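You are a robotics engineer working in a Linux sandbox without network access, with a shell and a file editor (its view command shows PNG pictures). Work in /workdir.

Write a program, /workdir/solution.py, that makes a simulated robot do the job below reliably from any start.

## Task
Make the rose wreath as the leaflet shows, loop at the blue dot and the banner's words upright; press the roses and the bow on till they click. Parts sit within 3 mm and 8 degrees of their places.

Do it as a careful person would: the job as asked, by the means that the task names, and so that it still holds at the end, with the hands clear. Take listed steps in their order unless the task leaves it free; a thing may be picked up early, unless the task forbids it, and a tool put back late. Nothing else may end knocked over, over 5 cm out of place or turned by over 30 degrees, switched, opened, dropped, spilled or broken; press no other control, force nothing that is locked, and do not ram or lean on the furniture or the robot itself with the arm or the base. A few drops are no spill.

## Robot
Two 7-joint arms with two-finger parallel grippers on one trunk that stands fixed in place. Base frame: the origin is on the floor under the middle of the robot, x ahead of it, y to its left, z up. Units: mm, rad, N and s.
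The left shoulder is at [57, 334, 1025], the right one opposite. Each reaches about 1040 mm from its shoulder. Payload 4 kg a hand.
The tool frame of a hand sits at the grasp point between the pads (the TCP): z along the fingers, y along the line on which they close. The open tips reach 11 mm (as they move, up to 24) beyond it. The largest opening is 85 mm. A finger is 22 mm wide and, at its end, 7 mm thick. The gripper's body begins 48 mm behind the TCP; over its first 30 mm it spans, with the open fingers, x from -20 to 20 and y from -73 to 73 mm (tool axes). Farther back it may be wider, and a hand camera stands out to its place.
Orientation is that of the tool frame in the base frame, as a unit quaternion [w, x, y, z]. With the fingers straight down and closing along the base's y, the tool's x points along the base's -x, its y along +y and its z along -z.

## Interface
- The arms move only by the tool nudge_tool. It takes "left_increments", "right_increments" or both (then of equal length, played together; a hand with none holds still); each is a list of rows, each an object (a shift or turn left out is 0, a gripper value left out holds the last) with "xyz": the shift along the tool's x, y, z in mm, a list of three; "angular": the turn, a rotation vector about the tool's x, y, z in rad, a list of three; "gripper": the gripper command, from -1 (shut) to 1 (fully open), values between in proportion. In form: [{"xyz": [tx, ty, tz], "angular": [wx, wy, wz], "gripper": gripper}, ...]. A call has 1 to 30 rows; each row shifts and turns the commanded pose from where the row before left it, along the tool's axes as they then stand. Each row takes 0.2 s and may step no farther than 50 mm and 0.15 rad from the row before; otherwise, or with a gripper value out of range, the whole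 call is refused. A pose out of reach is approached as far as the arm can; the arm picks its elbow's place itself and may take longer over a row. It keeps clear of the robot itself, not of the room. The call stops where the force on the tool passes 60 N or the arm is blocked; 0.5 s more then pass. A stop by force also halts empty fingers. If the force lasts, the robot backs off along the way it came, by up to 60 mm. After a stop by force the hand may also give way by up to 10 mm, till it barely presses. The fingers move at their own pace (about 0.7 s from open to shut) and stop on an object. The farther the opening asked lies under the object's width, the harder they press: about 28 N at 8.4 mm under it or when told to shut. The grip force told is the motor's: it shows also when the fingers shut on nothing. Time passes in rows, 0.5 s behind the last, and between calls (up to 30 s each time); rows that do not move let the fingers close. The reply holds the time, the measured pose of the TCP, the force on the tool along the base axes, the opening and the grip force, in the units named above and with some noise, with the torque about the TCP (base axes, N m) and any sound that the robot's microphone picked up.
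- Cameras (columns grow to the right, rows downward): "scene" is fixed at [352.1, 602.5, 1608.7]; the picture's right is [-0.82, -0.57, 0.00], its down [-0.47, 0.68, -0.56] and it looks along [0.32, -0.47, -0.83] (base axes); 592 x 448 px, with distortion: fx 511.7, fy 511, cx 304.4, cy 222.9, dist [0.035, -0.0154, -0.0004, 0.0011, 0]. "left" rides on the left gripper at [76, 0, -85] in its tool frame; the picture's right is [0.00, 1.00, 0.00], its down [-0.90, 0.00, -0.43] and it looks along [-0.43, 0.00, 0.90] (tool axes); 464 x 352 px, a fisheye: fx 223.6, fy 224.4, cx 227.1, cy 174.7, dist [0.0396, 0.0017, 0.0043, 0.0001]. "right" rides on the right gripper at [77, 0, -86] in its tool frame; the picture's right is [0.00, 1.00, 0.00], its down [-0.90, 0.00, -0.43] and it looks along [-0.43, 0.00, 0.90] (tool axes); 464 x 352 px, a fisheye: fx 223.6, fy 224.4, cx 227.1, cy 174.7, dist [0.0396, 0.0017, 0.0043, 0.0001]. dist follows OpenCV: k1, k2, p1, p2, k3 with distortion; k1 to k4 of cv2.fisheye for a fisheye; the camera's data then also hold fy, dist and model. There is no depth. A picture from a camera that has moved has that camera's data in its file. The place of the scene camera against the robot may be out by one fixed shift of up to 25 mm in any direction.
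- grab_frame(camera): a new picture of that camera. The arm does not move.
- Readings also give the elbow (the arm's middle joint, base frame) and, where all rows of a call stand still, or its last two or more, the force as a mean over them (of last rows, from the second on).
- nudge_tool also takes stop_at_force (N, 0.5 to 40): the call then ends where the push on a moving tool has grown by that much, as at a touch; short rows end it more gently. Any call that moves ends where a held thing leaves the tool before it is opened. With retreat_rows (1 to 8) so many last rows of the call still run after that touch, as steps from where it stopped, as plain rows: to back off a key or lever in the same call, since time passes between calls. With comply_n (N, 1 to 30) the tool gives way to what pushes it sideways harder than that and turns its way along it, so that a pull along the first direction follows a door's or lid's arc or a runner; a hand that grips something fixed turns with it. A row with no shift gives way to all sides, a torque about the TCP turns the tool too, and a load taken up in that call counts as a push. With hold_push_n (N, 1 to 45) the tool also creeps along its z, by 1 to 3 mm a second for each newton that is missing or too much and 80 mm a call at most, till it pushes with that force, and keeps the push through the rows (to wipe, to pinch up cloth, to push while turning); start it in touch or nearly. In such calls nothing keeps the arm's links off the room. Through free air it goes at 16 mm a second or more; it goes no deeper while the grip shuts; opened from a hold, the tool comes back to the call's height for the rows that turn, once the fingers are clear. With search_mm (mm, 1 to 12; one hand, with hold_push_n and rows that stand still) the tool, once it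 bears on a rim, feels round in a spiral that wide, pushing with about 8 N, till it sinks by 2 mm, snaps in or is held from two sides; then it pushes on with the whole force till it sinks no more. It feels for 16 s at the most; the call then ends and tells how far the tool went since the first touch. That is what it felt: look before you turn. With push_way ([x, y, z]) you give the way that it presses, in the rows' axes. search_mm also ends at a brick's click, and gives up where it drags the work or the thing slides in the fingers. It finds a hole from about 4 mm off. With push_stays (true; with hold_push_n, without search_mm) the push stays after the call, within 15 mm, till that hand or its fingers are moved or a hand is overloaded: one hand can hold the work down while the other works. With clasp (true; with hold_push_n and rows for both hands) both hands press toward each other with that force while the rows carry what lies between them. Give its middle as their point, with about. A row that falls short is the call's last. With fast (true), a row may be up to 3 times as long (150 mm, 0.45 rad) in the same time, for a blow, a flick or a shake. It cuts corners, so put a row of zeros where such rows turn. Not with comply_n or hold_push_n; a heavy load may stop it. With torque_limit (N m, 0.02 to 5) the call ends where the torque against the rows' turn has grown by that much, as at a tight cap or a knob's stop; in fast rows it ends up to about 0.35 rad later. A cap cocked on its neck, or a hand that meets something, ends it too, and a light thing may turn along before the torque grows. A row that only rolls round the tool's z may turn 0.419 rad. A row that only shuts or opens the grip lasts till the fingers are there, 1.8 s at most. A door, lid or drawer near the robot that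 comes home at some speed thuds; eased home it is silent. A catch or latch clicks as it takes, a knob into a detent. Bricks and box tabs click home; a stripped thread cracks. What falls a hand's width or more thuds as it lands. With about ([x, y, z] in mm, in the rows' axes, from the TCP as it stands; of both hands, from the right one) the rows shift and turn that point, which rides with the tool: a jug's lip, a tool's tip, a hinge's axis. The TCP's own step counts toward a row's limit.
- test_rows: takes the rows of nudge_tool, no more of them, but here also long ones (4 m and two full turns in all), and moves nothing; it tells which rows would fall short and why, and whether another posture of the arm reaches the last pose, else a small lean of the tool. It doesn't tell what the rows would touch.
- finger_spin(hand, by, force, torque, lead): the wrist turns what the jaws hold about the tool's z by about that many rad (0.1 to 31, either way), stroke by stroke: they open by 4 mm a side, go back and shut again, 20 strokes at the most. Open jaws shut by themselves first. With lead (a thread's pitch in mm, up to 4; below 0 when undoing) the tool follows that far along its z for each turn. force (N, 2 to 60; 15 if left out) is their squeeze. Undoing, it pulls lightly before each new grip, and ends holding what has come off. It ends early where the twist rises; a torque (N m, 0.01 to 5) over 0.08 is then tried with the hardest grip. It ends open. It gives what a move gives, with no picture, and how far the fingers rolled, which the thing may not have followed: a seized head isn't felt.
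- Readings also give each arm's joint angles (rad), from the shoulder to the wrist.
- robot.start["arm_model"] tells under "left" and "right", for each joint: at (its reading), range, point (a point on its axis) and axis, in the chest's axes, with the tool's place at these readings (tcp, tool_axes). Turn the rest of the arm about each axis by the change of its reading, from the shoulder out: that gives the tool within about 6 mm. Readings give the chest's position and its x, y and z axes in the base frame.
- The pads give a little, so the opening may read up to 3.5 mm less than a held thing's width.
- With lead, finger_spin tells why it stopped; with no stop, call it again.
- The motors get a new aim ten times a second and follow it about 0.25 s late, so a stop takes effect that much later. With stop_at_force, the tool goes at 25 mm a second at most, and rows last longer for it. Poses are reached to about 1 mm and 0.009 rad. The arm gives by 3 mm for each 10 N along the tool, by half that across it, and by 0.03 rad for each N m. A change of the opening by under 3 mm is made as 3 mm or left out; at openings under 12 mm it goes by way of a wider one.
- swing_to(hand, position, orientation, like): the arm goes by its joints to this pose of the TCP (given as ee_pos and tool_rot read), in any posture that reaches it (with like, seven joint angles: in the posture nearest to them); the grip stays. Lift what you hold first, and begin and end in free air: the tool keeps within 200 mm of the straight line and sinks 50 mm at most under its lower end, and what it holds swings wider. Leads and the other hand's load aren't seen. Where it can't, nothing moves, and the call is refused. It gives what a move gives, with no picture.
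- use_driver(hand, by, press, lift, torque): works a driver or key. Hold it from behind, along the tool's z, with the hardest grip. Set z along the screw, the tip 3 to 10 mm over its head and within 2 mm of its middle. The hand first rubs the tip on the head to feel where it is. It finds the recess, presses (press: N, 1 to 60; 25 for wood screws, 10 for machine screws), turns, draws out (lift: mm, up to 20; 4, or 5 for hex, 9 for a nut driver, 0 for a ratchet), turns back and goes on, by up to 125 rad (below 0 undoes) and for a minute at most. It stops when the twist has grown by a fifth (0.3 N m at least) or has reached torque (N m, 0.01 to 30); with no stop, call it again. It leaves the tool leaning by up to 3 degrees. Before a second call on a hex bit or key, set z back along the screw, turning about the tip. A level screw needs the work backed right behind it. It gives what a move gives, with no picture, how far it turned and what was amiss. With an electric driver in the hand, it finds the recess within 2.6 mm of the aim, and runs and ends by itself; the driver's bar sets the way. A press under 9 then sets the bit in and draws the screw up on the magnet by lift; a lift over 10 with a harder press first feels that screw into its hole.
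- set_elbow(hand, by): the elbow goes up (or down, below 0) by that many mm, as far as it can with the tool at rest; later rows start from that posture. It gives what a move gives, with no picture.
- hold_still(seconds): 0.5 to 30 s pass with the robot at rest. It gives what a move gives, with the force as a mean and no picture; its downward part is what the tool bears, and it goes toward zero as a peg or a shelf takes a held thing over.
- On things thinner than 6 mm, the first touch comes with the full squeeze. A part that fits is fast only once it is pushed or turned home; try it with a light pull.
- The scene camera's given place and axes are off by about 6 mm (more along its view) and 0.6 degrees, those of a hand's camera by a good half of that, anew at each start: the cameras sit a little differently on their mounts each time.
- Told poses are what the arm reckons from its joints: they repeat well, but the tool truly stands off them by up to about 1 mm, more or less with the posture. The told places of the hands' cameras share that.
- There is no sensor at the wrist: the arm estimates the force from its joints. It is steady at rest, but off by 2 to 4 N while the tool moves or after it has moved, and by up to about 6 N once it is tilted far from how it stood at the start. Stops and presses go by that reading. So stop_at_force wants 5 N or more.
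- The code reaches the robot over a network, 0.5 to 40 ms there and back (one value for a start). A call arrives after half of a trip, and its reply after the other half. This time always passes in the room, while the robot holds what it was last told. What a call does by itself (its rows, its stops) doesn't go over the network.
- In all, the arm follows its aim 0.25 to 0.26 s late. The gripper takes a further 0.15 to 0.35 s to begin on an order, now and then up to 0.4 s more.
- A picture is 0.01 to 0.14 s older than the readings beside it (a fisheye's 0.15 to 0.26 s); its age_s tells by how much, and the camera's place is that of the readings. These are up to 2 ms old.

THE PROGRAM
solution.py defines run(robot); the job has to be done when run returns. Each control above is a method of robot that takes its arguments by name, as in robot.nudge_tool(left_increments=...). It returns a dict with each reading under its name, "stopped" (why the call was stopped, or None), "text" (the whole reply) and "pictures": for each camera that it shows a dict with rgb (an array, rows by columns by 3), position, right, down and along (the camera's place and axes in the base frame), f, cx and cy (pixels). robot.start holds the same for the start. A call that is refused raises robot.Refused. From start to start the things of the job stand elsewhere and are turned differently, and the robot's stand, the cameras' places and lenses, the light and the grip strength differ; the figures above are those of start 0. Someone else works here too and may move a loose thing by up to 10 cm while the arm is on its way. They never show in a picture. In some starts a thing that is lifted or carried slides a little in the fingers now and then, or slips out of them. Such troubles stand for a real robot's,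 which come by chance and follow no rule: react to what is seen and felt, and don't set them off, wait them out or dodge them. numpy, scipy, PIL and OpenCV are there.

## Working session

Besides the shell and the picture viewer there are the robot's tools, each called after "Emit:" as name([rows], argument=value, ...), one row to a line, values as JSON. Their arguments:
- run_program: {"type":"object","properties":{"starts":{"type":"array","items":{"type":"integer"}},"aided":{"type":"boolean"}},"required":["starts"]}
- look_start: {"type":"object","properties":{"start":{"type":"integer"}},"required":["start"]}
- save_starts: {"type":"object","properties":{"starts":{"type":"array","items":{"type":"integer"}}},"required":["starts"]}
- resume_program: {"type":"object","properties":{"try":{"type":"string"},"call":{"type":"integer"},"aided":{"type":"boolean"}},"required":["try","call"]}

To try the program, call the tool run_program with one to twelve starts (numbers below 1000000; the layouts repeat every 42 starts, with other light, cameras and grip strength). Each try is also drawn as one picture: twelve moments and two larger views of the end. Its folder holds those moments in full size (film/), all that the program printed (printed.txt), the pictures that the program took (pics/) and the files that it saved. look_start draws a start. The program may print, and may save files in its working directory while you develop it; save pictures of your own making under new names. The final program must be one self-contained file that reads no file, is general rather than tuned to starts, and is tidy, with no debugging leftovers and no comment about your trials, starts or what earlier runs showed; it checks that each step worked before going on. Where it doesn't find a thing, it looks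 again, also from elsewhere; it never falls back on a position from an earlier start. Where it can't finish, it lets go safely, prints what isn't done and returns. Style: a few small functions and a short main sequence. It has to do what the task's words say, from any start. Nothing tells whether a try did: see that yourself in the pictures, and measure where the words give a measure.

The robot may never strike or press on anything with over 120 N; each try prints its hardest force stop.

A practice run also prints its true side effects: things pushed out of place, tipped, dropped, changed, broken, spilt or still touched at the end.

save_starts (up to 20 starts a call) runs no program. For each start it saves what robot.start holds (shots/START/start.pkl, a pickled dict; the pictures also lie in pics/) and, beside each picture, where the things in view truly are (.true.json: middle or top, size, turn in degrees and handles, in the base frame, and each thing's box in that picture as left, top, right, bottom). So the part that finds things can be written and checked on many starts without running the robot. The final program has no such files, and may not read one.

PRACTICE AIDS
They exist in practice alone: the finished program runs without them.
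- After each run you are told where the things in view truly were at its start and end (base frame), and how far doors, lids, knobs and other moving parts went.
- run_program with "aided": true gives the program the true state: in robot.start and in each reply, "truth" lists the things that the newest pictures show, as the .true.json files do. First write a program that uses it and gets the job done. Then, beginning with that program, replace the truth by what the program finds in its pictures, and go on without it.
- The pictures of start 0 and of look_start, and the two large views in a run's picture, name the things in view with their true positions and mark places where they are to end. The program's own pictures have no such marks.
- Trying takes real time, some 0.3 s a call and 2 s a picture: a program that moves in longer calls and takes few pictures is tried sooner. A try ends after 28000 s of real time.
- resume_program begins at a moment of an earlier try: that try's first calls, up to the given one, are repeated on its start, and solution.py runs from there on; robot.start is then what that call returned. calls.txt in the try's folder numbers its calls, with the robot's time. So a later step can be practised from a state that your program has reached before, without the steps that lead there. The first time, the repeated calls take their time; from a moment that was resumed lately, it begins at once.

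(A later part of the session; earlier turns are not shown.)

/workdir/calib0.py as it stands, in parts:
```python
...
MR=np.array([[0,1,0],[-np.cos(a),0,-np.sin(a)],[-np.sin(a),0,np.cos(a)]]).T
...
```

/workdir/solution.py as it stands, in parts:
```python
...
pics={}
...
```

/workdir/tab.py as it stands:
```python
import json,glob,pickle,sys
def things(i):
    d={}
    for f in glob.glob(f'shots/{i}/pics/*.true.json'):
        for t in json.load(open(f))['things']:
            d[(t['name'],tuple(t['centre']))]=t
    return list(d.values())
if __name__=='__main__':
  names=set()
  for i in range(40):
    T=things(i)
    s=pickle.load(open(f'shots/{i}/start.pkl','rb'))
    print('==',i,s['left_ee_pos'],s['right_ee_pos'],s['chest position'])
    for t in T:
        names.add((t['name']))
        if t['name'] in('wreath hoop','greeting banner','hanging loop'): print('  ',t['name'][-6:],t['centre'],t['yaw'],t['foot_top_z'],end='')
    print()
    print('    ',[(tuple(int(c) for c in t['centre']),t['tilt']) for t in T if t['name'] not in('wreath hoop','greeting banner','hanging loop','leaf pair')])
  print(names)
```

```bash
mkdir -p /workdir/src; cd /workdir; cat > src/core0.py <<'E'
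import cv2
import numpy as np
from scipy.ndimage import gaussian_filter1d
from scipy.optimize import least_squares
from scipy.spatial.transform import Rotation

TABLE, HOOP_TOP = 750.0, 760.0
HOOP_OUT, HOOP_IN, PEG_CIRCLE = 115.0, 69.0, 92.0
SHOULDER = {'left': np.array([60., 330., 1025.]), 'right': np.array([60., -330., 1025.])}
DOWN = np.diag([-1., 1., -1.])
CAMERA_AXES = Rotation.from_euler('y', -25.485, degrees=True).as_matrix() @ np.array([[0, -1, 0], [1, 0, 0], [0, 0, 1.]])
CAMERA_AT = np.array([76.8, 0., -85.5])


def turn(axis, degrees):
    return Rotation.from_euler(axis, degrees, degrees=True).as_matrix()


def heading_of(v):
    return np.degrees(np.arctan2(v[1], v[0]))


def unit(degrees):
    a = np.radians(degrees)
    return np.stack([np.cos(a), np.sin(a), 0 * a], -1)


class View:
    """One picture of a hand camera, with the means to go between pixels and places."""

    def __init__(self, picture, opening=85):
        self.rgb = picture['rgb'].astype(np.float32)
        self.focal = np.array([picture['f'], picture['fy']])
        self.centre = np.array([picture['cx'], picture['cy']])
        self.dist = picture['dist']
        self.told_at = np.array(picture['position'], float)
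        axes = np.array([picture['right'], picture['down'], picture['along']]).T
        self.tool = Rotation.from_matrix(axes @ CAMERA_AXES.T).as_matrix()
        self.mount(np.zeros(6))

    def mount(self, error):
        self.at = self.told_at + self.tool @ error[:3]
        self.axes = self.tool @ Rotation.from_rotvec(error[3:] / 100).as_matrix() @ CAMERA_AXES
        return self

    def stretch(self, angle):
        return np.polyval([*self.dist[::-1], 1], angle * angle)

    def pixels(self, points):
        q = (points - self.at) @ self.axes
        r = np.hypot(q[..., :1], q[..., 1:2]) + 1e-9
        angle = np.minimum(np.arctan2(r, q[..., 2:]), 1.5)
        return self.centre + self.focal * q[..., :2] * angle * self.stretch(angle) / r

    def rays(self, pixels):
        q = (pixels - self.centre) / self.focal
        r = np.hypot(q[..., :1], q[..., 1:]) + 1e-9
        angle = r
        for _ in range(5):
            angle = r / self.stretch(angle)
        return np.concatenate([q / r * np.sin(angle), np.cos(angle)], -1) @ self.axes.T

    def on_level(self, pixels, z):
        d = self.rays(pixels)
        return self.at + d * (z - self.at[2]) / d[..., 2:]

    def sample(self, points, image=None):
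        image = self.rgb if image is None else image
        uv = self.pixels(points).astype(np.float32)
        flat = uv.reshape(-1, uv.shape[-2], 2)
        return cv2.remap(image, flat[..., 0], flat[..., 1], cv2.INTER_LINEAR).reshape(uv.shape[:-1] + image.shape[2:])


def level_grid(low, high, z, step):
    x, y = np.meshgrid(np.arange(low[0], high[0], step), np.arange(low[1], high[1], step), indexing='ij')
    return np.stack([x, y, np.full_like(x, z)], -1)


def spot_hoop(views):
    """Rough centre of the hoop: the place with a dark-to-bright outer and a bright-to-dark inner circle."""
    grid = level_grid((330, -420), (980, 420), HOOP_TOP - 2, 3.)
    k = level_grid((-126, -126), (127, 127), 0, 3.)
    r = np.hypot(k[..., 0], k[..., 1]) + 1e-6
    ring = np.exp(-(r - HOOP_OUT) ** 2 / 18) / HOOP_OUT - np.exp(-(r - HOOP_IN) ** 2 / 18) / HOOP_IN
    ring /= np.abs(ring).sum()
    score = 0
    for view in views:
        blue = cv2.GaussianBlur(np.log(view.sample(grid)[..., 2] + 10), (0, 0), 1)
        gx, gy = np.gradient(blue)
        size = np.hypot(gx, gy) + .03
        score = score + cv2.filter2D(gx / size, -1, ring * k[..., 0] / r) + cv2.filter2D(gy / size, -1, ring * k[..., 1] / r)
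    best = np.unravel_index(score.argmax(), score.shape)
    return grid[best], score[best] / len(views)
E
cat > t1.py <<'E'
exec(open('src/core0.py').read())
import pickle
from tab import things
from calib0 import MR
print(abs(MR-CAMERA_AXES).max())
for i in range(42):
    s=pickle.load(open(f'shots/{i}/start.pkl','rb'))
    h=[t for t in things(i) if t['name']=='wreath hoop'][0]['centre']
    c,sc=spot_hoop([View(s['pictures'][n]) for n in('left','right')])
    print(i,(c-h)[:2],round(float(sc),2),end=' | ')
E
python t1.py
```

```text
0.0
0 [-9. -4.] 0.46 | 1 [-3. -4.] 0.57 | 2 [-9.  1.] 0.55 | 3 [-5. -2.] 0.58 | 4 [-9. -2.] 0.5 | 5 [-3. -1.] 0.46 | 6 [-6. -3.] 0.41 | 7 [-5. -2.] 0.52 | 8 [-3. -4.] 0.52 | 9 [-4. -3.] 0.62 | 10 [-5.  3.] 0.48 | 11 [-5. -2.] 0.57 | 12 [-4. -1.] 0.49 | 13 [-12.  -3.] 0.59 | 14 [-8. -8.] 0.42 | 15 [-12. -11.] 0.28 | 16 [-9. -6.] 0.41 | 17 [-5.  2.] 0.69 | 18 [-9. -4.] 0.43 | 19 [-5.  8.] 0.43 | 20 [-7. -1.] 0.45 | 21 [-5. -1.] 0.4 | 22 [-4. -4.] 0.64 | 23 [-8. -1.] 0.64 | 24 [-6. -8.] 0.32 | 25 [-5. -3.] 0.59 | 26 [ -6. -16.] 0.43 | 27 [-3. -1.] 0.43 | 28 [-1.  2.] 0.41 | 29 [-9. -4.] 0.53 | 30 [-3. -8.] 0.56 | 31 [-3.  2.] 0.51 | 32 [-3. -2.] 0.65 | 33 [-4.  1.] 0.51 | 34 [-11.  -3.] 0.42 | 35 [-3. -4.] 0.55 | 36 [-3. -7.] 0.54 | 37 [-3. -4.] 0.46 | 38 [-8. -1.] 0.34 | 39 [-4. -4.] 0.49 | 40 [-3.  2.] 0.48 | 41 [-7. -3.] 0.56 | 
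```

```bash
cd /workdir; ls runs/013_start32 runs/013_start32/pics | head -20; cat runs/013_start32/pics/$(ls runs/013_start32/pics | grep json | head -1); df -h . | tail -1
cat > src/arm0.py <<'E'


def tool_axes(angles):
    heading, tilt, lean = angles
    return turn('z', heading) @ turn('y', -tilt) @ turn('x', lean) @ DOWN


class Arm:
    """One arm. A pose is a place and three angles: heading, tilt about the closing line, and lean across it."""

    def __init__(self, robot, side):
        self.robot, self.side, self.reply = robot, side, robot.start
        self.error = np.zeros(6)
        self.angles = np.zeros(3)
        self.heard = []
        self.sync()

    def read(self, name):
        return np.array(self.reply[f'{self.side}_{name}'], float)

    def sync(self, share=1.):
        w, x, y, z = self.read('tool_rot')
        heading, pitch, lean = Rotation.from_matrix(Rotation.from_quat([x, y, z, w]).as_matrix() @ DOWN).as_euler('ZYX', degrees=True)
        self.angles = self.angles + share * ((np.array([heading, -pitch, lean]) - self.angles + 180) % 360 - 180)
        self.at = self.read('ee_pos') if share == 1 else self.at + share * (self.read('ee_pos') - self.at)

    def rows(self, at, angles=None, step=45.):
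        at = np.array(at, float)
        angles = self.angles if angles is None else np.array(angles, float)
        count = int(max(np.linalg.norm(at - self.at) / step, np.abs(angles - self.angles).sum() / 8)) + 1
        axes = [tool_axes(a) for a in np.linspace(self.angles, angles, count + 1)]
        rows = [{'xyz': ((at - self.at) @ a / count).tolist(), 'angular': Rotation.from_matrix(a.T @ b).as_rotvec().tolist()}
                for a, b in zip(axes, axes[1:])]
        self.at, self.angles = at, angles
        return rows

    def play(self, rows, **options):
        for first in range(0, len(rows), 30):
            self.reply = self.robot.nudge_tool(**{self.side + '_increments': rows[first:first + 30]}, **options)
            if self.reply['stopped']:
                self.sync()
                return False
        return True

    def move(self, at, angles=None, step=45., **options):
        done = self.play(self.rows(at, angles, step) + [{}], **options)
        miss = np.linalg.norm(self.read('ee_pos') - at)
        if miss > 3: print('MISS', self.side, at, angles, miss, self.reply['text'])
        self.sync(.2 if miss < 3 else 1.)
        return done and miss < 3

    def wrist(self, at, angles):
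        return at - 309.5 * tool_axes(angles)[:, 2] - SHOULDER[self.side]

    def look(self):
        return self.robot.grab_frame(camera=self.side)['pictures'][self.side]

    def look_at(self, target, distance, angles):
        axes = tool_axes(angles)
        at = target - axes @ (CAMERA_AT + distance * np.array([-.17, 0, .985]))
        for _ in range(9):
            w = self.wrist(at, angles)
            at = at - max(0, np.linalg.norm(w) - 715) * unit(heading_of(w))
        self.move(at, angles)
        return self.look()
E
cat src/core0.py src/arm0.py > solution.py; cat >> solution.py <<'E'
import pickle
def run(robot):
    L, R = Arm(robot, 'left'), Arm(robot, 'right'); pics={}
    L.move([520, 300, 1000], [0,0,0]); R.move([520, -300, 1000], [0,0,0])
    pics['Lo']=L.look(); pics['Ro']=R.look()
    H,sc=spot_hoop([View(pics['Lo']),View(pics['Ro'])]); print(H,sc)
    for i,d in enumerate([(-70,-220),(90,-220),(90,-420),(-70,-420)]):
        pics['Rb%d'%i]=R.look_at(H+[*d,0],230,[0,0,0])
    R.move([420,-450,1000],[0,0,0])
    for i,d in enumerate([(-40,280),(70,280)]):
        pics['Lb%d'%i]=L.look_at(H+[*d,0],230,[0,0,0])
    L.move([H[0]+20,H[1]+30,960],[0,35,0]); pics['Lf']=L.look()
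    for A,s in ((L,1),(R,-1)):
        az=heading_of(H-SHOULDER[A.side])
        for i,(h,t,d) in enumerate([(0,25,180),(-40,0,230),(-40,0,150),(45,0,150),(45,0,230),(130,0,230),(130,0,160),(215,0,160),(215,0,230),(180,-20,210)]):
            pics[A.side[0].upper()+'h%d'%i]=A.look_at(H,d,[az+s*h,t,0])
        A.move([420,450*s,1000],[0,0,0])
    pickle.dump(pics,open('pics.pkl','wb'))
E
```

```text
runs/013_start32:
calls.txt
film
film.png
pics
pics.pkl
printed.txt
solution.py

runs/013_start32/pics:
000_left.json
000_left.png
000_right.json
000_right.png
000_scene.json
000_scene.png
006_left.json
006_left.png
012_left.json
012_left.png
{"position": [386.6, 283.6, 1118.4], "right": [0.0003, 1.0, -0.0015], "down": [0.9022, 0.0004, 0.4313], "along": [0.4313, -0.0015, -0.9022], "f": 223.6, "cx": 227.1, "cy": 174.7, "fy": 224.4, "dist": [0.0396, 0.0017, 0.0043, 0.0001], "model": "fisheye", "age_s": 0.25}/dev/vda        252G  1.8G   80G   3% /
```

Emit:
run_program(starts=[24,30,25])

```text
start 24: the program ran to its end; ended at 67 s after 61 calls; force stops 0; side effects: none; picture: runs/014_start24/film.png
truly, at the start (base frame, mm): wreath hoop middle [735.0, -73.0, 765.0], turned -90.0 degrees; greeting banner middle [792.0, 211.0, 769.0], turned -88.0 degrees; hanging loop middle [701.0, 119.0, 769.0], turned -178.0 degrees; leaf pair middle [580.0, 297.0, 768.0], turned -88.0 degrees; leaf pair middle [582.0, 205.0, 768.0], turned -88.0 degrees; leaf pair middle [585.0, 113.0, 768.0], turned -88.0 degrees; leaf pair middle [638.0, 299.0, 768.0], turned -88.0 degrees; leaf pair middle [640.0, 207.0, 768.0], turned -88.0 degrees; leaf pair middle [643.0, 115.0, 768.0], turned -88.0 degrees; leaf pair middle [696.0, 300.0, 768.0], turned -88.0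 degrees; leaf pair middle [698.0, 208.0, 768.0], turned -88.0 degrees; wreath rose middle [715.0, -424.0, 774.0], turned 29.0 degrees; wreath rose middle [563.0, -258.0, 774.0], turned -128.0 degrees; wreath rose middle [842.0, -397.0, 774.0], turned 3.0 degrees; wreath rose middle [559.0, -457.0, 774.0], turned 176.0 degrees; wreath rose middle [700.0, -555.0, 765.0], turned 29.0 degrees
truly, at the end (base frame, mm): wreath hoop middle [735.0, -73.0, 765.0], turned -90.0 degrees; greeting banner middle [792.0, 211.0, 769.0], turned -88.0 degrees; hanging loop middle [701.0, 119.0, 769.0], turned -178.0 degrees; leaf pair middle [580.0, 297.0, 768.0], turned -88.0 degrees; leaf pair middle [582.0, 205.0, 768.0], turned -88.0 degrees; leaf pair middle [585.0, 113.0, 768.0], turned -88.0 degrees; leaf pair middle [638.0, 299.0, 768.0], turned -88.0 degrees; leaf pair middle [640.0, 207.0, 768.0], turned -88.0 degrees; leaf pair middle [643.0, 115.0, 768.0], turned -88.0 degrees; leaf pair middle [696.0, 300.0, 768.0], turned -88.0 degrees; leaf pair middle [698.0, 208.0, 768.0], turned -88.0 degrees; wreath rose middle [715.0, -424.0, 774.0], turned 29.0 degrees; wreath rose middle [563.0, -258.0, 774.0], turned -128.0 degrees; wreath rose middle [842.0, -397.0, 774.0], turned 3.0 degrees; wreath rose middle [559.0, -457.0, 774.0], turned 176.0 degrees; wreath rose middle [700.0, -555.0, 765.0], turned 29.0 degrees
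d)
right_ee_pos: [420.8, -450.6, 999.8]
right_tool_rot: [-0.001, 0.0, 1.0, -0.001]
right_force: [-2.9, 0.2, -1.7]
right_torque: [0.02, -0.31, -0.03]
right_opening: 85.1
right_grasp_force: 0.0
right_joint angles: [-1.18, 0.934, -1.794, 1.735, 0.906, 1.651, 2.485]
right_elbow: [175.1, -644.0, 1279.8]
left joints allow a turn about the tool's z of: [0.0, -6.109]
chest position: [-0.2, -0.0, 1024.8]
chest axes: [[1.0, 0.0, 0.0], [0.0, 1.0, 0.0], [0.0, 0.0, 1.0]]
MISS right [689.02117758 -43.87632804 899.05      ] [np.float64(62.60145370847069), 0, 0] 22.053613981046514 time: 46.3
left_ee_pos: [419.9, 450.4, 1000.2]
left_tool_rot: [-0.002, 0.0, 1.0, 0.001]
left_force: [1.1, 1.2, 0.9]
left_torque: [-0.3, 0.05, 0.01]
left_opening: 85.1
left_grasp_force: 0.0
left_joint angles: [-1.145, 1.021, -1.885, 1.735, 0.967, 1.751, 2.409]
left_elbow: [193.9, 659.8, 1250.0]
right_ee_pos: [703.6, -47.0, 882.8]
right_tool_rot: [0.085, -0.389, 0.917, 0.037]
right_force: [-2.1, 0.2, 0.1]
right_torque: [0.14, -0.44, 0.0]
right_opening: 85.1
right_grasp_force: 0.2
right_joint angles: [0.045, 1.393, -1.738, 0.827, 1.566, 1.628, 3.058]
right_elbow: [473.0, -324.0, 1104.9]
right hand out of reach, approached as far as the arm can: row 6 (row 6: joint 7 at its end (1 is at the shoulder); short by 5.0 mm and 0.07 rad)
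right joints allow a turn about the tool's z of: [6.109, 0.0]
chest position: [-0.2, -0.0, 1024.8]
chest axes: [[1.0, 0.0, 0.0], [0.0, 1.0, 0.0], [0.0, 0.0, 1.0]]
MISS right [700.52582545 -30.03482796 820.25      ] [np.float64(62.60145370847069), 0, 0] 64.04289203009193 time: 47.1
left_ee_pos: [419.8, 450.3, 1000.2]
left_tool_rot: [-0.002, 0.0, 1.0, 0.001]
left_force: [0.7, 0.7, 0.7]
left_torque: [-0.28, 0.04, -0.04]
left_opening: 85.1
left_grasp_force: 0.1
left_joint angles: [-1.145, 1.021, -1.885, 1.735, 0.967, 1.751, 2.409]
left_elbow: [195.0, 659.1, 1249.8]
right_ee_pos: [703.3, -48.2, 881.6]
right_tool_rot: [0.081, -0.39, 0.917, 0.035]
right_force: [-0.4, 0.6, -0.9]
right_torque: [-0.04, -0.03, 0.05]
right_opening: 85.1
right_grasp_force: 0.0
right_joint angles: [0.049, 1.393, -1.733, 0.815, 1.562, 1.635, 3.067]
right_elbow: [472.8, -322.0, 1105.2]
right hand out of reach, approached as far as the arm can: row 1 (row 1: joint 7 at its end (1 is at the shoulder); short by 15.0 mm and 0.087 rad)
right joints allow a turn about the tool's z of: [6.109, 0.0]
chest position: [-0.3, -0.1, 1024.8]
chest axes: [[1.0, 0.0, 0.0001], [0.0, 1.0, 0.0001], [-0.0001, -0.0001, 1.0]]

start 30: the program ran to its end; ended at 68 s after 61 calls; force stops 0; side effects: none; picture: runs/014_start30/film.png
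truly, at the start (base frame, mm): wreath hoop middle [582.0, -19.0, 765.0], turned -89.0 degrees; greeting banner middle [685.0, 255.0, 769.0], turned -90.0 degrees; hanging loop middle [591.0, 166.0, 769.0], turned 180.0 degrees; leaf pair middle [475.0, 347.0, 768.0], turned -90.0 degrees; leaf pair middle [475.0, 255.0, 768.0], turned -90.0 degrees; leaf pair middle [475.0, 163.0, 768.0], turned -90.0 degrees; leaf pair middle [533.0, 347.0, 768.0], turned -90.0 degrees; leaf pair middle [533.0, 255.0, 768.0], turned -90.0 degrees; leaf pair middle [533.0, 163.0, 768.0], turned -90.0 degrees; leaf pair middle [591.0, 347.0, 768.0], turned -90.0 degrees; leaf pair middle [591.0, 255.0, 768.0], turned -90.0 degrees; wreath rose middle [631.0, -336.0, 774.0], turned 56.0 degrees; wreath rose middle [472.0, -282.0, 774.0], turned 113.0 degrees; wreath rose middle [757.0, -333.0, 765.0], turned 119.0 degrees; wreath rose middle [480.0, -494.0, 768.0], turned 25.0 degrees; wreath rose middle [594.0, -429.0, 774.0], turned -87.0 degrees
truly, at the end (base frame, mm): wreath hoop middle [582.0, -19.0, 765.0], turned -89.0 degrees; greeting banner middle [685.0, 255.0, 769.0], turned -90.0 degrees; hanging loop middle [591.0, 166.0, 769.0], turned 180.0 degrees; leaf pair middle [475.0, 347.0, 768.0], turned -90.0 degrees; leaf pair middle [475.0, 255.0, 768.0], turned -90.0 degrees; leaf pair middle [475.0, 163.0, 768.0], turned -90.0 degrees; leaf pair middle [533.0, 347.0, 768.0], turned -90.0 degrees; leaf pair middle [533.0, 255.0, 768.0], turned -90.0 degrees; leaf pair middle [533.0, 163.0, 768.0], turned -90.0 degrees; leaf pair middle [591.0, 347.0, 768.0], turned -90.0 degrees; leaf pair middle [591.0, 255.0, 768.0], turned -90.0 degrees; wreath rose middle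 [631.0, -336.0, 774.0], turned 56.0 degrees; wreath rose middle [472.0, -282.0, 774.0], turned 113.0 degrees; wreath rose middle [757.0, -333.0, 765.0], turned 119.0 degrees; wreath rose middle [480.0, -494.0, 768.0], turned 25.0 degrees; wreath rose middle [594.0, -429.0, 774.0], turned -87.0 degrees
t by 23.0 mm and 0.07 rad)
right_ee_pos: [420.1, -449.9, 1000.2]
right_tool_rot: [0.0, 0.0, 1.0, 0.0]
right_force: [-0.7, 2.0, 0.1]
right_torque: [-0.2, 0.07, -0.07]
right_opening: 85.3
right_grasp_force: 0.0
right_joint angles: [-1.211, 0.567, -1.372, 1.737, 0.574, 1.323, 2.861]
right_elbow: [128.1, -540.1, 1383.0]
left joints allow a turn about the tool's z of: [0.0, -6.109]
chest position: [-0.1, -0.1, 1024.7]
chest axes: [[1.0, 0.0, 0.0], [0.0, 1.0, 0.0], [0.0, 0.0, 1.0]]
MISS right [591.87597838   5.43302387 899.05      ] [np.float64(70.02940176151466), 0, 0] 8.799653793474375 time: 47.8
left_ee_pos: [420.3, 450.1, 999.8]
left_tool_rot: [0.001, 0.0, 1.0, 0.001]
left_force: [-1.5, -0.2, -0.4]
left_torque: [-0.25, -0.32, 0.02]
left_opening: 85.3
left_grasp_force: 0.1
left_joint angles: [-1.14, 1.038, -1.906, 1.74, 0.981, 1.765, 2.391]
left_elbow: [198.0, 662.1, 1242.9]
right_ee_pos: [589.6, 0.4, 892.2]
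right_tool_rot: [0.029, -0.528, 0.848, 0.017]
right_force: [0.6, 0.3, -0.3]
right_torque: [0.04, 0.28, -0.11]
right_opening: 85.3
right_grasp_force: 0.0
right_joint angles: [0.115, 1.405, -1.831, 1.059, 1.559, 1.812, 3.058]
right_elbow: [472.9, -295.0, 1100.0]
right hand out of reach, approached as far as the arm can: row 9 (row 9: joint 7 at its end (1 is at the shoulder); short by 6.0 mm and 0.087 rad)
right joints allow a turn about the tool's z of: [6.109, 0.0]
chest position: [-0.1, -0.1, 1024.7]
chest axes: [[1.0, 0.0, 0.0], [0.0, 1.0, 0.0], [0.0, 0.0, 1.0]]
MISS right [596.52089365  18.21522877 820.25      ] [np.float64(70.02940176151466), 0, 0] 71.79082312178423 time: 48.6
left_ee_pos: [420.3, 450.1, 999.8]
left_tool_rot: [0.001, 0.0, 1.0, 0.001]
left_force: [-1.4, -0.2, -0.5]
left_torque: [-0.25, -0.31, 0.02]
left_opening: 85.3
left_grasp_force: 0.1
left_joint angles: [-1.14, 1.038, -1.906, 1.74, 0.981, 1.765, 2.391]
left_elbow: [198.0, 662.1, 1242.9]
right_ee_pos: [591.1, -0.3, 889.4]
right_tool_rot: [0.029, -0.528, 0.848, 0.017]
right_force: [0.0, 0.5, -0.2]
right_torque: [-0.11, 0.08, -0.03]
right_opening: 85.3
right_grasp_force: 0.0
right_joint angles: [0.113, 1.408, -1.827, 1.059, 1.559, 1.806, 3.06]
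right_elbow: [473.1, -295.9, 1098.9]
right hand out of reach, approached as far as the arm can: row 1 (row 1: joint 7 at its end (1 is at the shoulder); short by 34.0 mm and 0.07 rad)
right joints allow a turn about the tool's z of: [6.109, 0.0]
chest position: [-0.1, -0.1, 1024.7]
chest axes: [[1.0, 0.0, 0.0], [0.0, 1.0, 0.0], [0.0, 0.0, 1.0]]

start 25: the program ran to its end; ended at 66 s after 61 calls; force stops 0; side effects: none; picture: runs/014_start25/film.png
truly, at the start (base frame, mm): wreath hoop middle [617.0, -132.0, 765.0], turned 5.0 degrees; greeting banner middle [735.0, 155.0, 769.0], turned -90.0 degrees; hanging loop middle [641.0, 66.0, 769.0], turned 180.0 degrees; leaf pair middle [525.0, 247.0, 768.0], turned -90.0 degrees; leaf pair middle [525.0, 155.0, 768.0], turned -90.0 degrees; leaf pair middle [525.0, 63.0, 768.0], turned -90.0 degrees; leaf pair middle [583.0, 247.0, 768.0], turned -90.0 degrees; leaf pair middle [583.0, 155.0, 768.0], turned -90.0 degrees; leaf pair middle [583.0, 63.0, 768.0], turned -90.0 degrees; leaf pair middle [641.0, 247.0, 768.0], turned -90.0 degrees; leaf pair middle [641.0, 155.0, 768.0], turned -90.0 degrees; wreath rose middle [646.0, -421.0, 774.0], turned 107.0 degrees; wreath rose middle [555.0, -299.0, 774.0], turned -4.0 degrees; wreath rose middle [715.0, -437.0, 774.0], turned 108.0 degrees; wreath rose middle [499.0, -589.0, 768.0], turned -109.0 degrees; wreath rose middle [624.0, -491.0, 774.0], turned 98.0 degrees
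truly, at the end (base frame, mm): wreath hoop middle [617.0, -132.0, 765.0], turned 5.0 degrees; greeting banner middle [735.0, 155.0, 769.0], turned -90.0 degrees; hanging loop middle [641.0, 66.0, 769.0], turned 180.0 degrees; leaf pair middle [525.0, 247.0, 768.0], turned -90.0 degrees; leaf pair middle [525.0, 155.0, 768.0], turned -90.0 degrees; leaf pair middle [525.0, 63.0, 768.0], turned -90.0 degrees; leaf pair middle [583.0, 247.0, 768.0], turned -90.0 degrees; leaf pair middle [583.0, 155.0, 768.0], turned -90.0 degrees; leaf pair middle [583.0, 63.0, 768.0], turned -90.0 degrees; leaf pair middle [641.0, 247.0, 768.0], turned -90.0 degrees; leaf pair middle [641.0, 155.0, 768.0], turned -90.0 degrees; wreath rose middle [646.0, -421.0, 774.0], turned 107.0 degrees; wreath rose middle [555.0, -299.0, 774.0], turned -4.0 degrees; wreath rose middle [715.0, -437.0, 774.0], turned 108.0 degrees; wreath rose middle [499.0, -589.0, 768.0], turned -109.0 degrees; wreath rose middle [624.0, -491.0, 774.0], turned 98.0 degrees
 15.0 mm and 0.087 rad)
right_ee_pos: [420.4, -449.4, 1000.4]
right_tool_rot: [-0.002, 0.0, 1.0, -0.002]
right_force: [0.8, 0.9, 0.4]
right_torque: [-0.08, 0.14, 0.03]
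right_opening: 85.1
right_grasp_force: 0.0
right_joint angles: [-1.143, 1.016, -1.88, 1.733, 0.963, 1.745, 2.409]
right_elbow: [195.0, -657.9, 1252.1]
left joints allow a turn about the tool's z of: [0.0, -6.109]
chest position: [0.1, -0.1, 1024.8]
chest axes: [[1.0, 0.0, 0.0], [0.0, 1.0, 0.0], [0.0, 0.0, 1.0]]
MISS right [ 634.21408047 -102.56376853  899.05      ] [np.float64(59.35899417569472), 0, 0] 7.46195158612928 time: 46.0
left_ee_pos: [419.4, 449.5, 1000.5]
left_tool_rot: [0.0, 0.0, 1.0, 0.001]
left_force: [-0.1, 0.4, 0.8]
left_torque: [-0.11, -0.02, -0.1]
left_opening: 85.1
left_grasp_force: 0.1
left_joint angles: [-1.059, 1.178, -2.059, 1.742, 1.068, 1.944, 2.265]
left_elbow: [236.1, 674.9, 1191.0]
right_ee_pos: [632.5, -107.0, 893.3]
right_tool_rot: [0.023, -0.456, 0.889, 0.013]
right_force: [1.2, -1.0, 1.1]
right_torque: [0.1, 0.19, 0.07]
right_opening: 85.1
right_grasp_force: 0.1
right_joint angles: [-0.077, 1.415, -1.855, 1.086, 1.564, 1.841, 3.056]
right_elbow: [471.9, -374.9, 1096.1]
right hand out of reach, approached as far as the arm can: row 9 (row 9: joint 7 at its end (1 is at the shoulder); short by 6.0 mm and 0.087 rad)
right joints allow a turn about the tool's z of: [6.109, 0.0]
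chest position: [0.1, -0.1, 1024.8]
chest axes: [[1.0, 0.0, 0.0], [0.0, 1.0, 0.0], [0.0, 0.0, 1.0]]
MISS right [641.14541984 -90.86263464 820.25      ] [np.float64(59.35899417569472), 0, 0] 71.75950304947635 time: 46.7
left_ee_pos: [419.5, 449.4, 1000.4]
left_tool_rot: [0.0, 0.0, 1.0, 0.001]
left_force: [0.2, 0.6, 0.6]
left_torque: [-0.14, 0.01, -0.1]
left_opening: 85.1
left_grasp_force: 0.0
left_joint angles: [-1.059, 1.178, -2.059, 1.742, 1.068, 1.944, 2.265]
left_elbow: [236.1, 674.9, 1191.0]
right_ee_pos: [633.4, -106.3, 889.9]
right_tool_rot: [0.022, -0.459, 0.888, 0.011]
right_force: [0.6, -0.8, 0.5]
right_torque: [0.03, 0.15, 0.06]
right_opening: 85.1
right_grasp_force: 0.0
right_joint angles: [-0.07, 1.426, -1.868, 1.082, 1.583, 1.852, 3.063]
right_elbow: [473.9, -373.1, 1091.9]
right hand out of reach, approached as far as the arm can: row 1 (row 1: joint 7 at its end (1 is at the shoulder); short by 34.0 mm and 0.052 rad)
right joints allow a turn about the tool's z of: [6.109, 0.0]
chest position: [0.1, -0.1, 1024.8]
chest axes: [[1.0, 0.0, 0.0], [0.0, 1.0, 0.0], [0.0, 0.0, 1.0]]
```

```bash
cd /workdir; sed -i "s/miss, self.reply\['text'\])/miss)/" src/arm0.py; cat src/core0.py src/arm0.py > solution.py; cat >> solution.py <<'E'
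import pickle
def run(robot):
    L, R = Arm(robot, 'left'), Arm(robot, 'right'); pics={}
    L.move([520, 300, 1000], [15,0,0]); R.move([520, -300, 1000], [-15,0,0])
    pics['Lo']=L.look(); pics['Ro']=R.look()
    H,sc=spot_hoop([View(pics['Lo']),View(pics['Ro'])])
    for i,d in enumerate([(-70,-220),(90,-220),(90,-420),(-70,-420)]):
        T=H+[*d,0]; pics['Rb%d'%i]=R.look_at(T,230,[heading_of(T-SHOULDER['right'])-15,0,0])
    R.move([420,-450,1000],[-45,0,0])
    for i,d in enumerate([(-40,280),(70,280)]):
        T=H+[*d,0]; pics['Lb%d'%i]=L.look_at(T,230,[heading_of(T-SHOULDER['left'])+15,0,0])
    L.move([H[0]+10,H[1]+30,940],[0,35,0]); pics['Lf']=L.look()
    for A,s in ((L,1),(R,-1)):
        az=heading_of(H-SHOULDER[A.side])
        for i,(h,t,d) in enumerate([(10,25,190),(10,0,230),(10,0,160),(100,0,160),(100,0,230),(190,0,230),(190,-20,210),(190,0,160),(275,0,160),(275,0,230)]):
            pics[A.side[0].upper()+'h%d'%i]=A.look_at(H,d,[az+s*h,t,0])
        A.move([420,450*s,1000],[45*s,0,0])
    pickle.dump(pics,open('pics.pkl','wb'))
E
```

```text
(no output)
```

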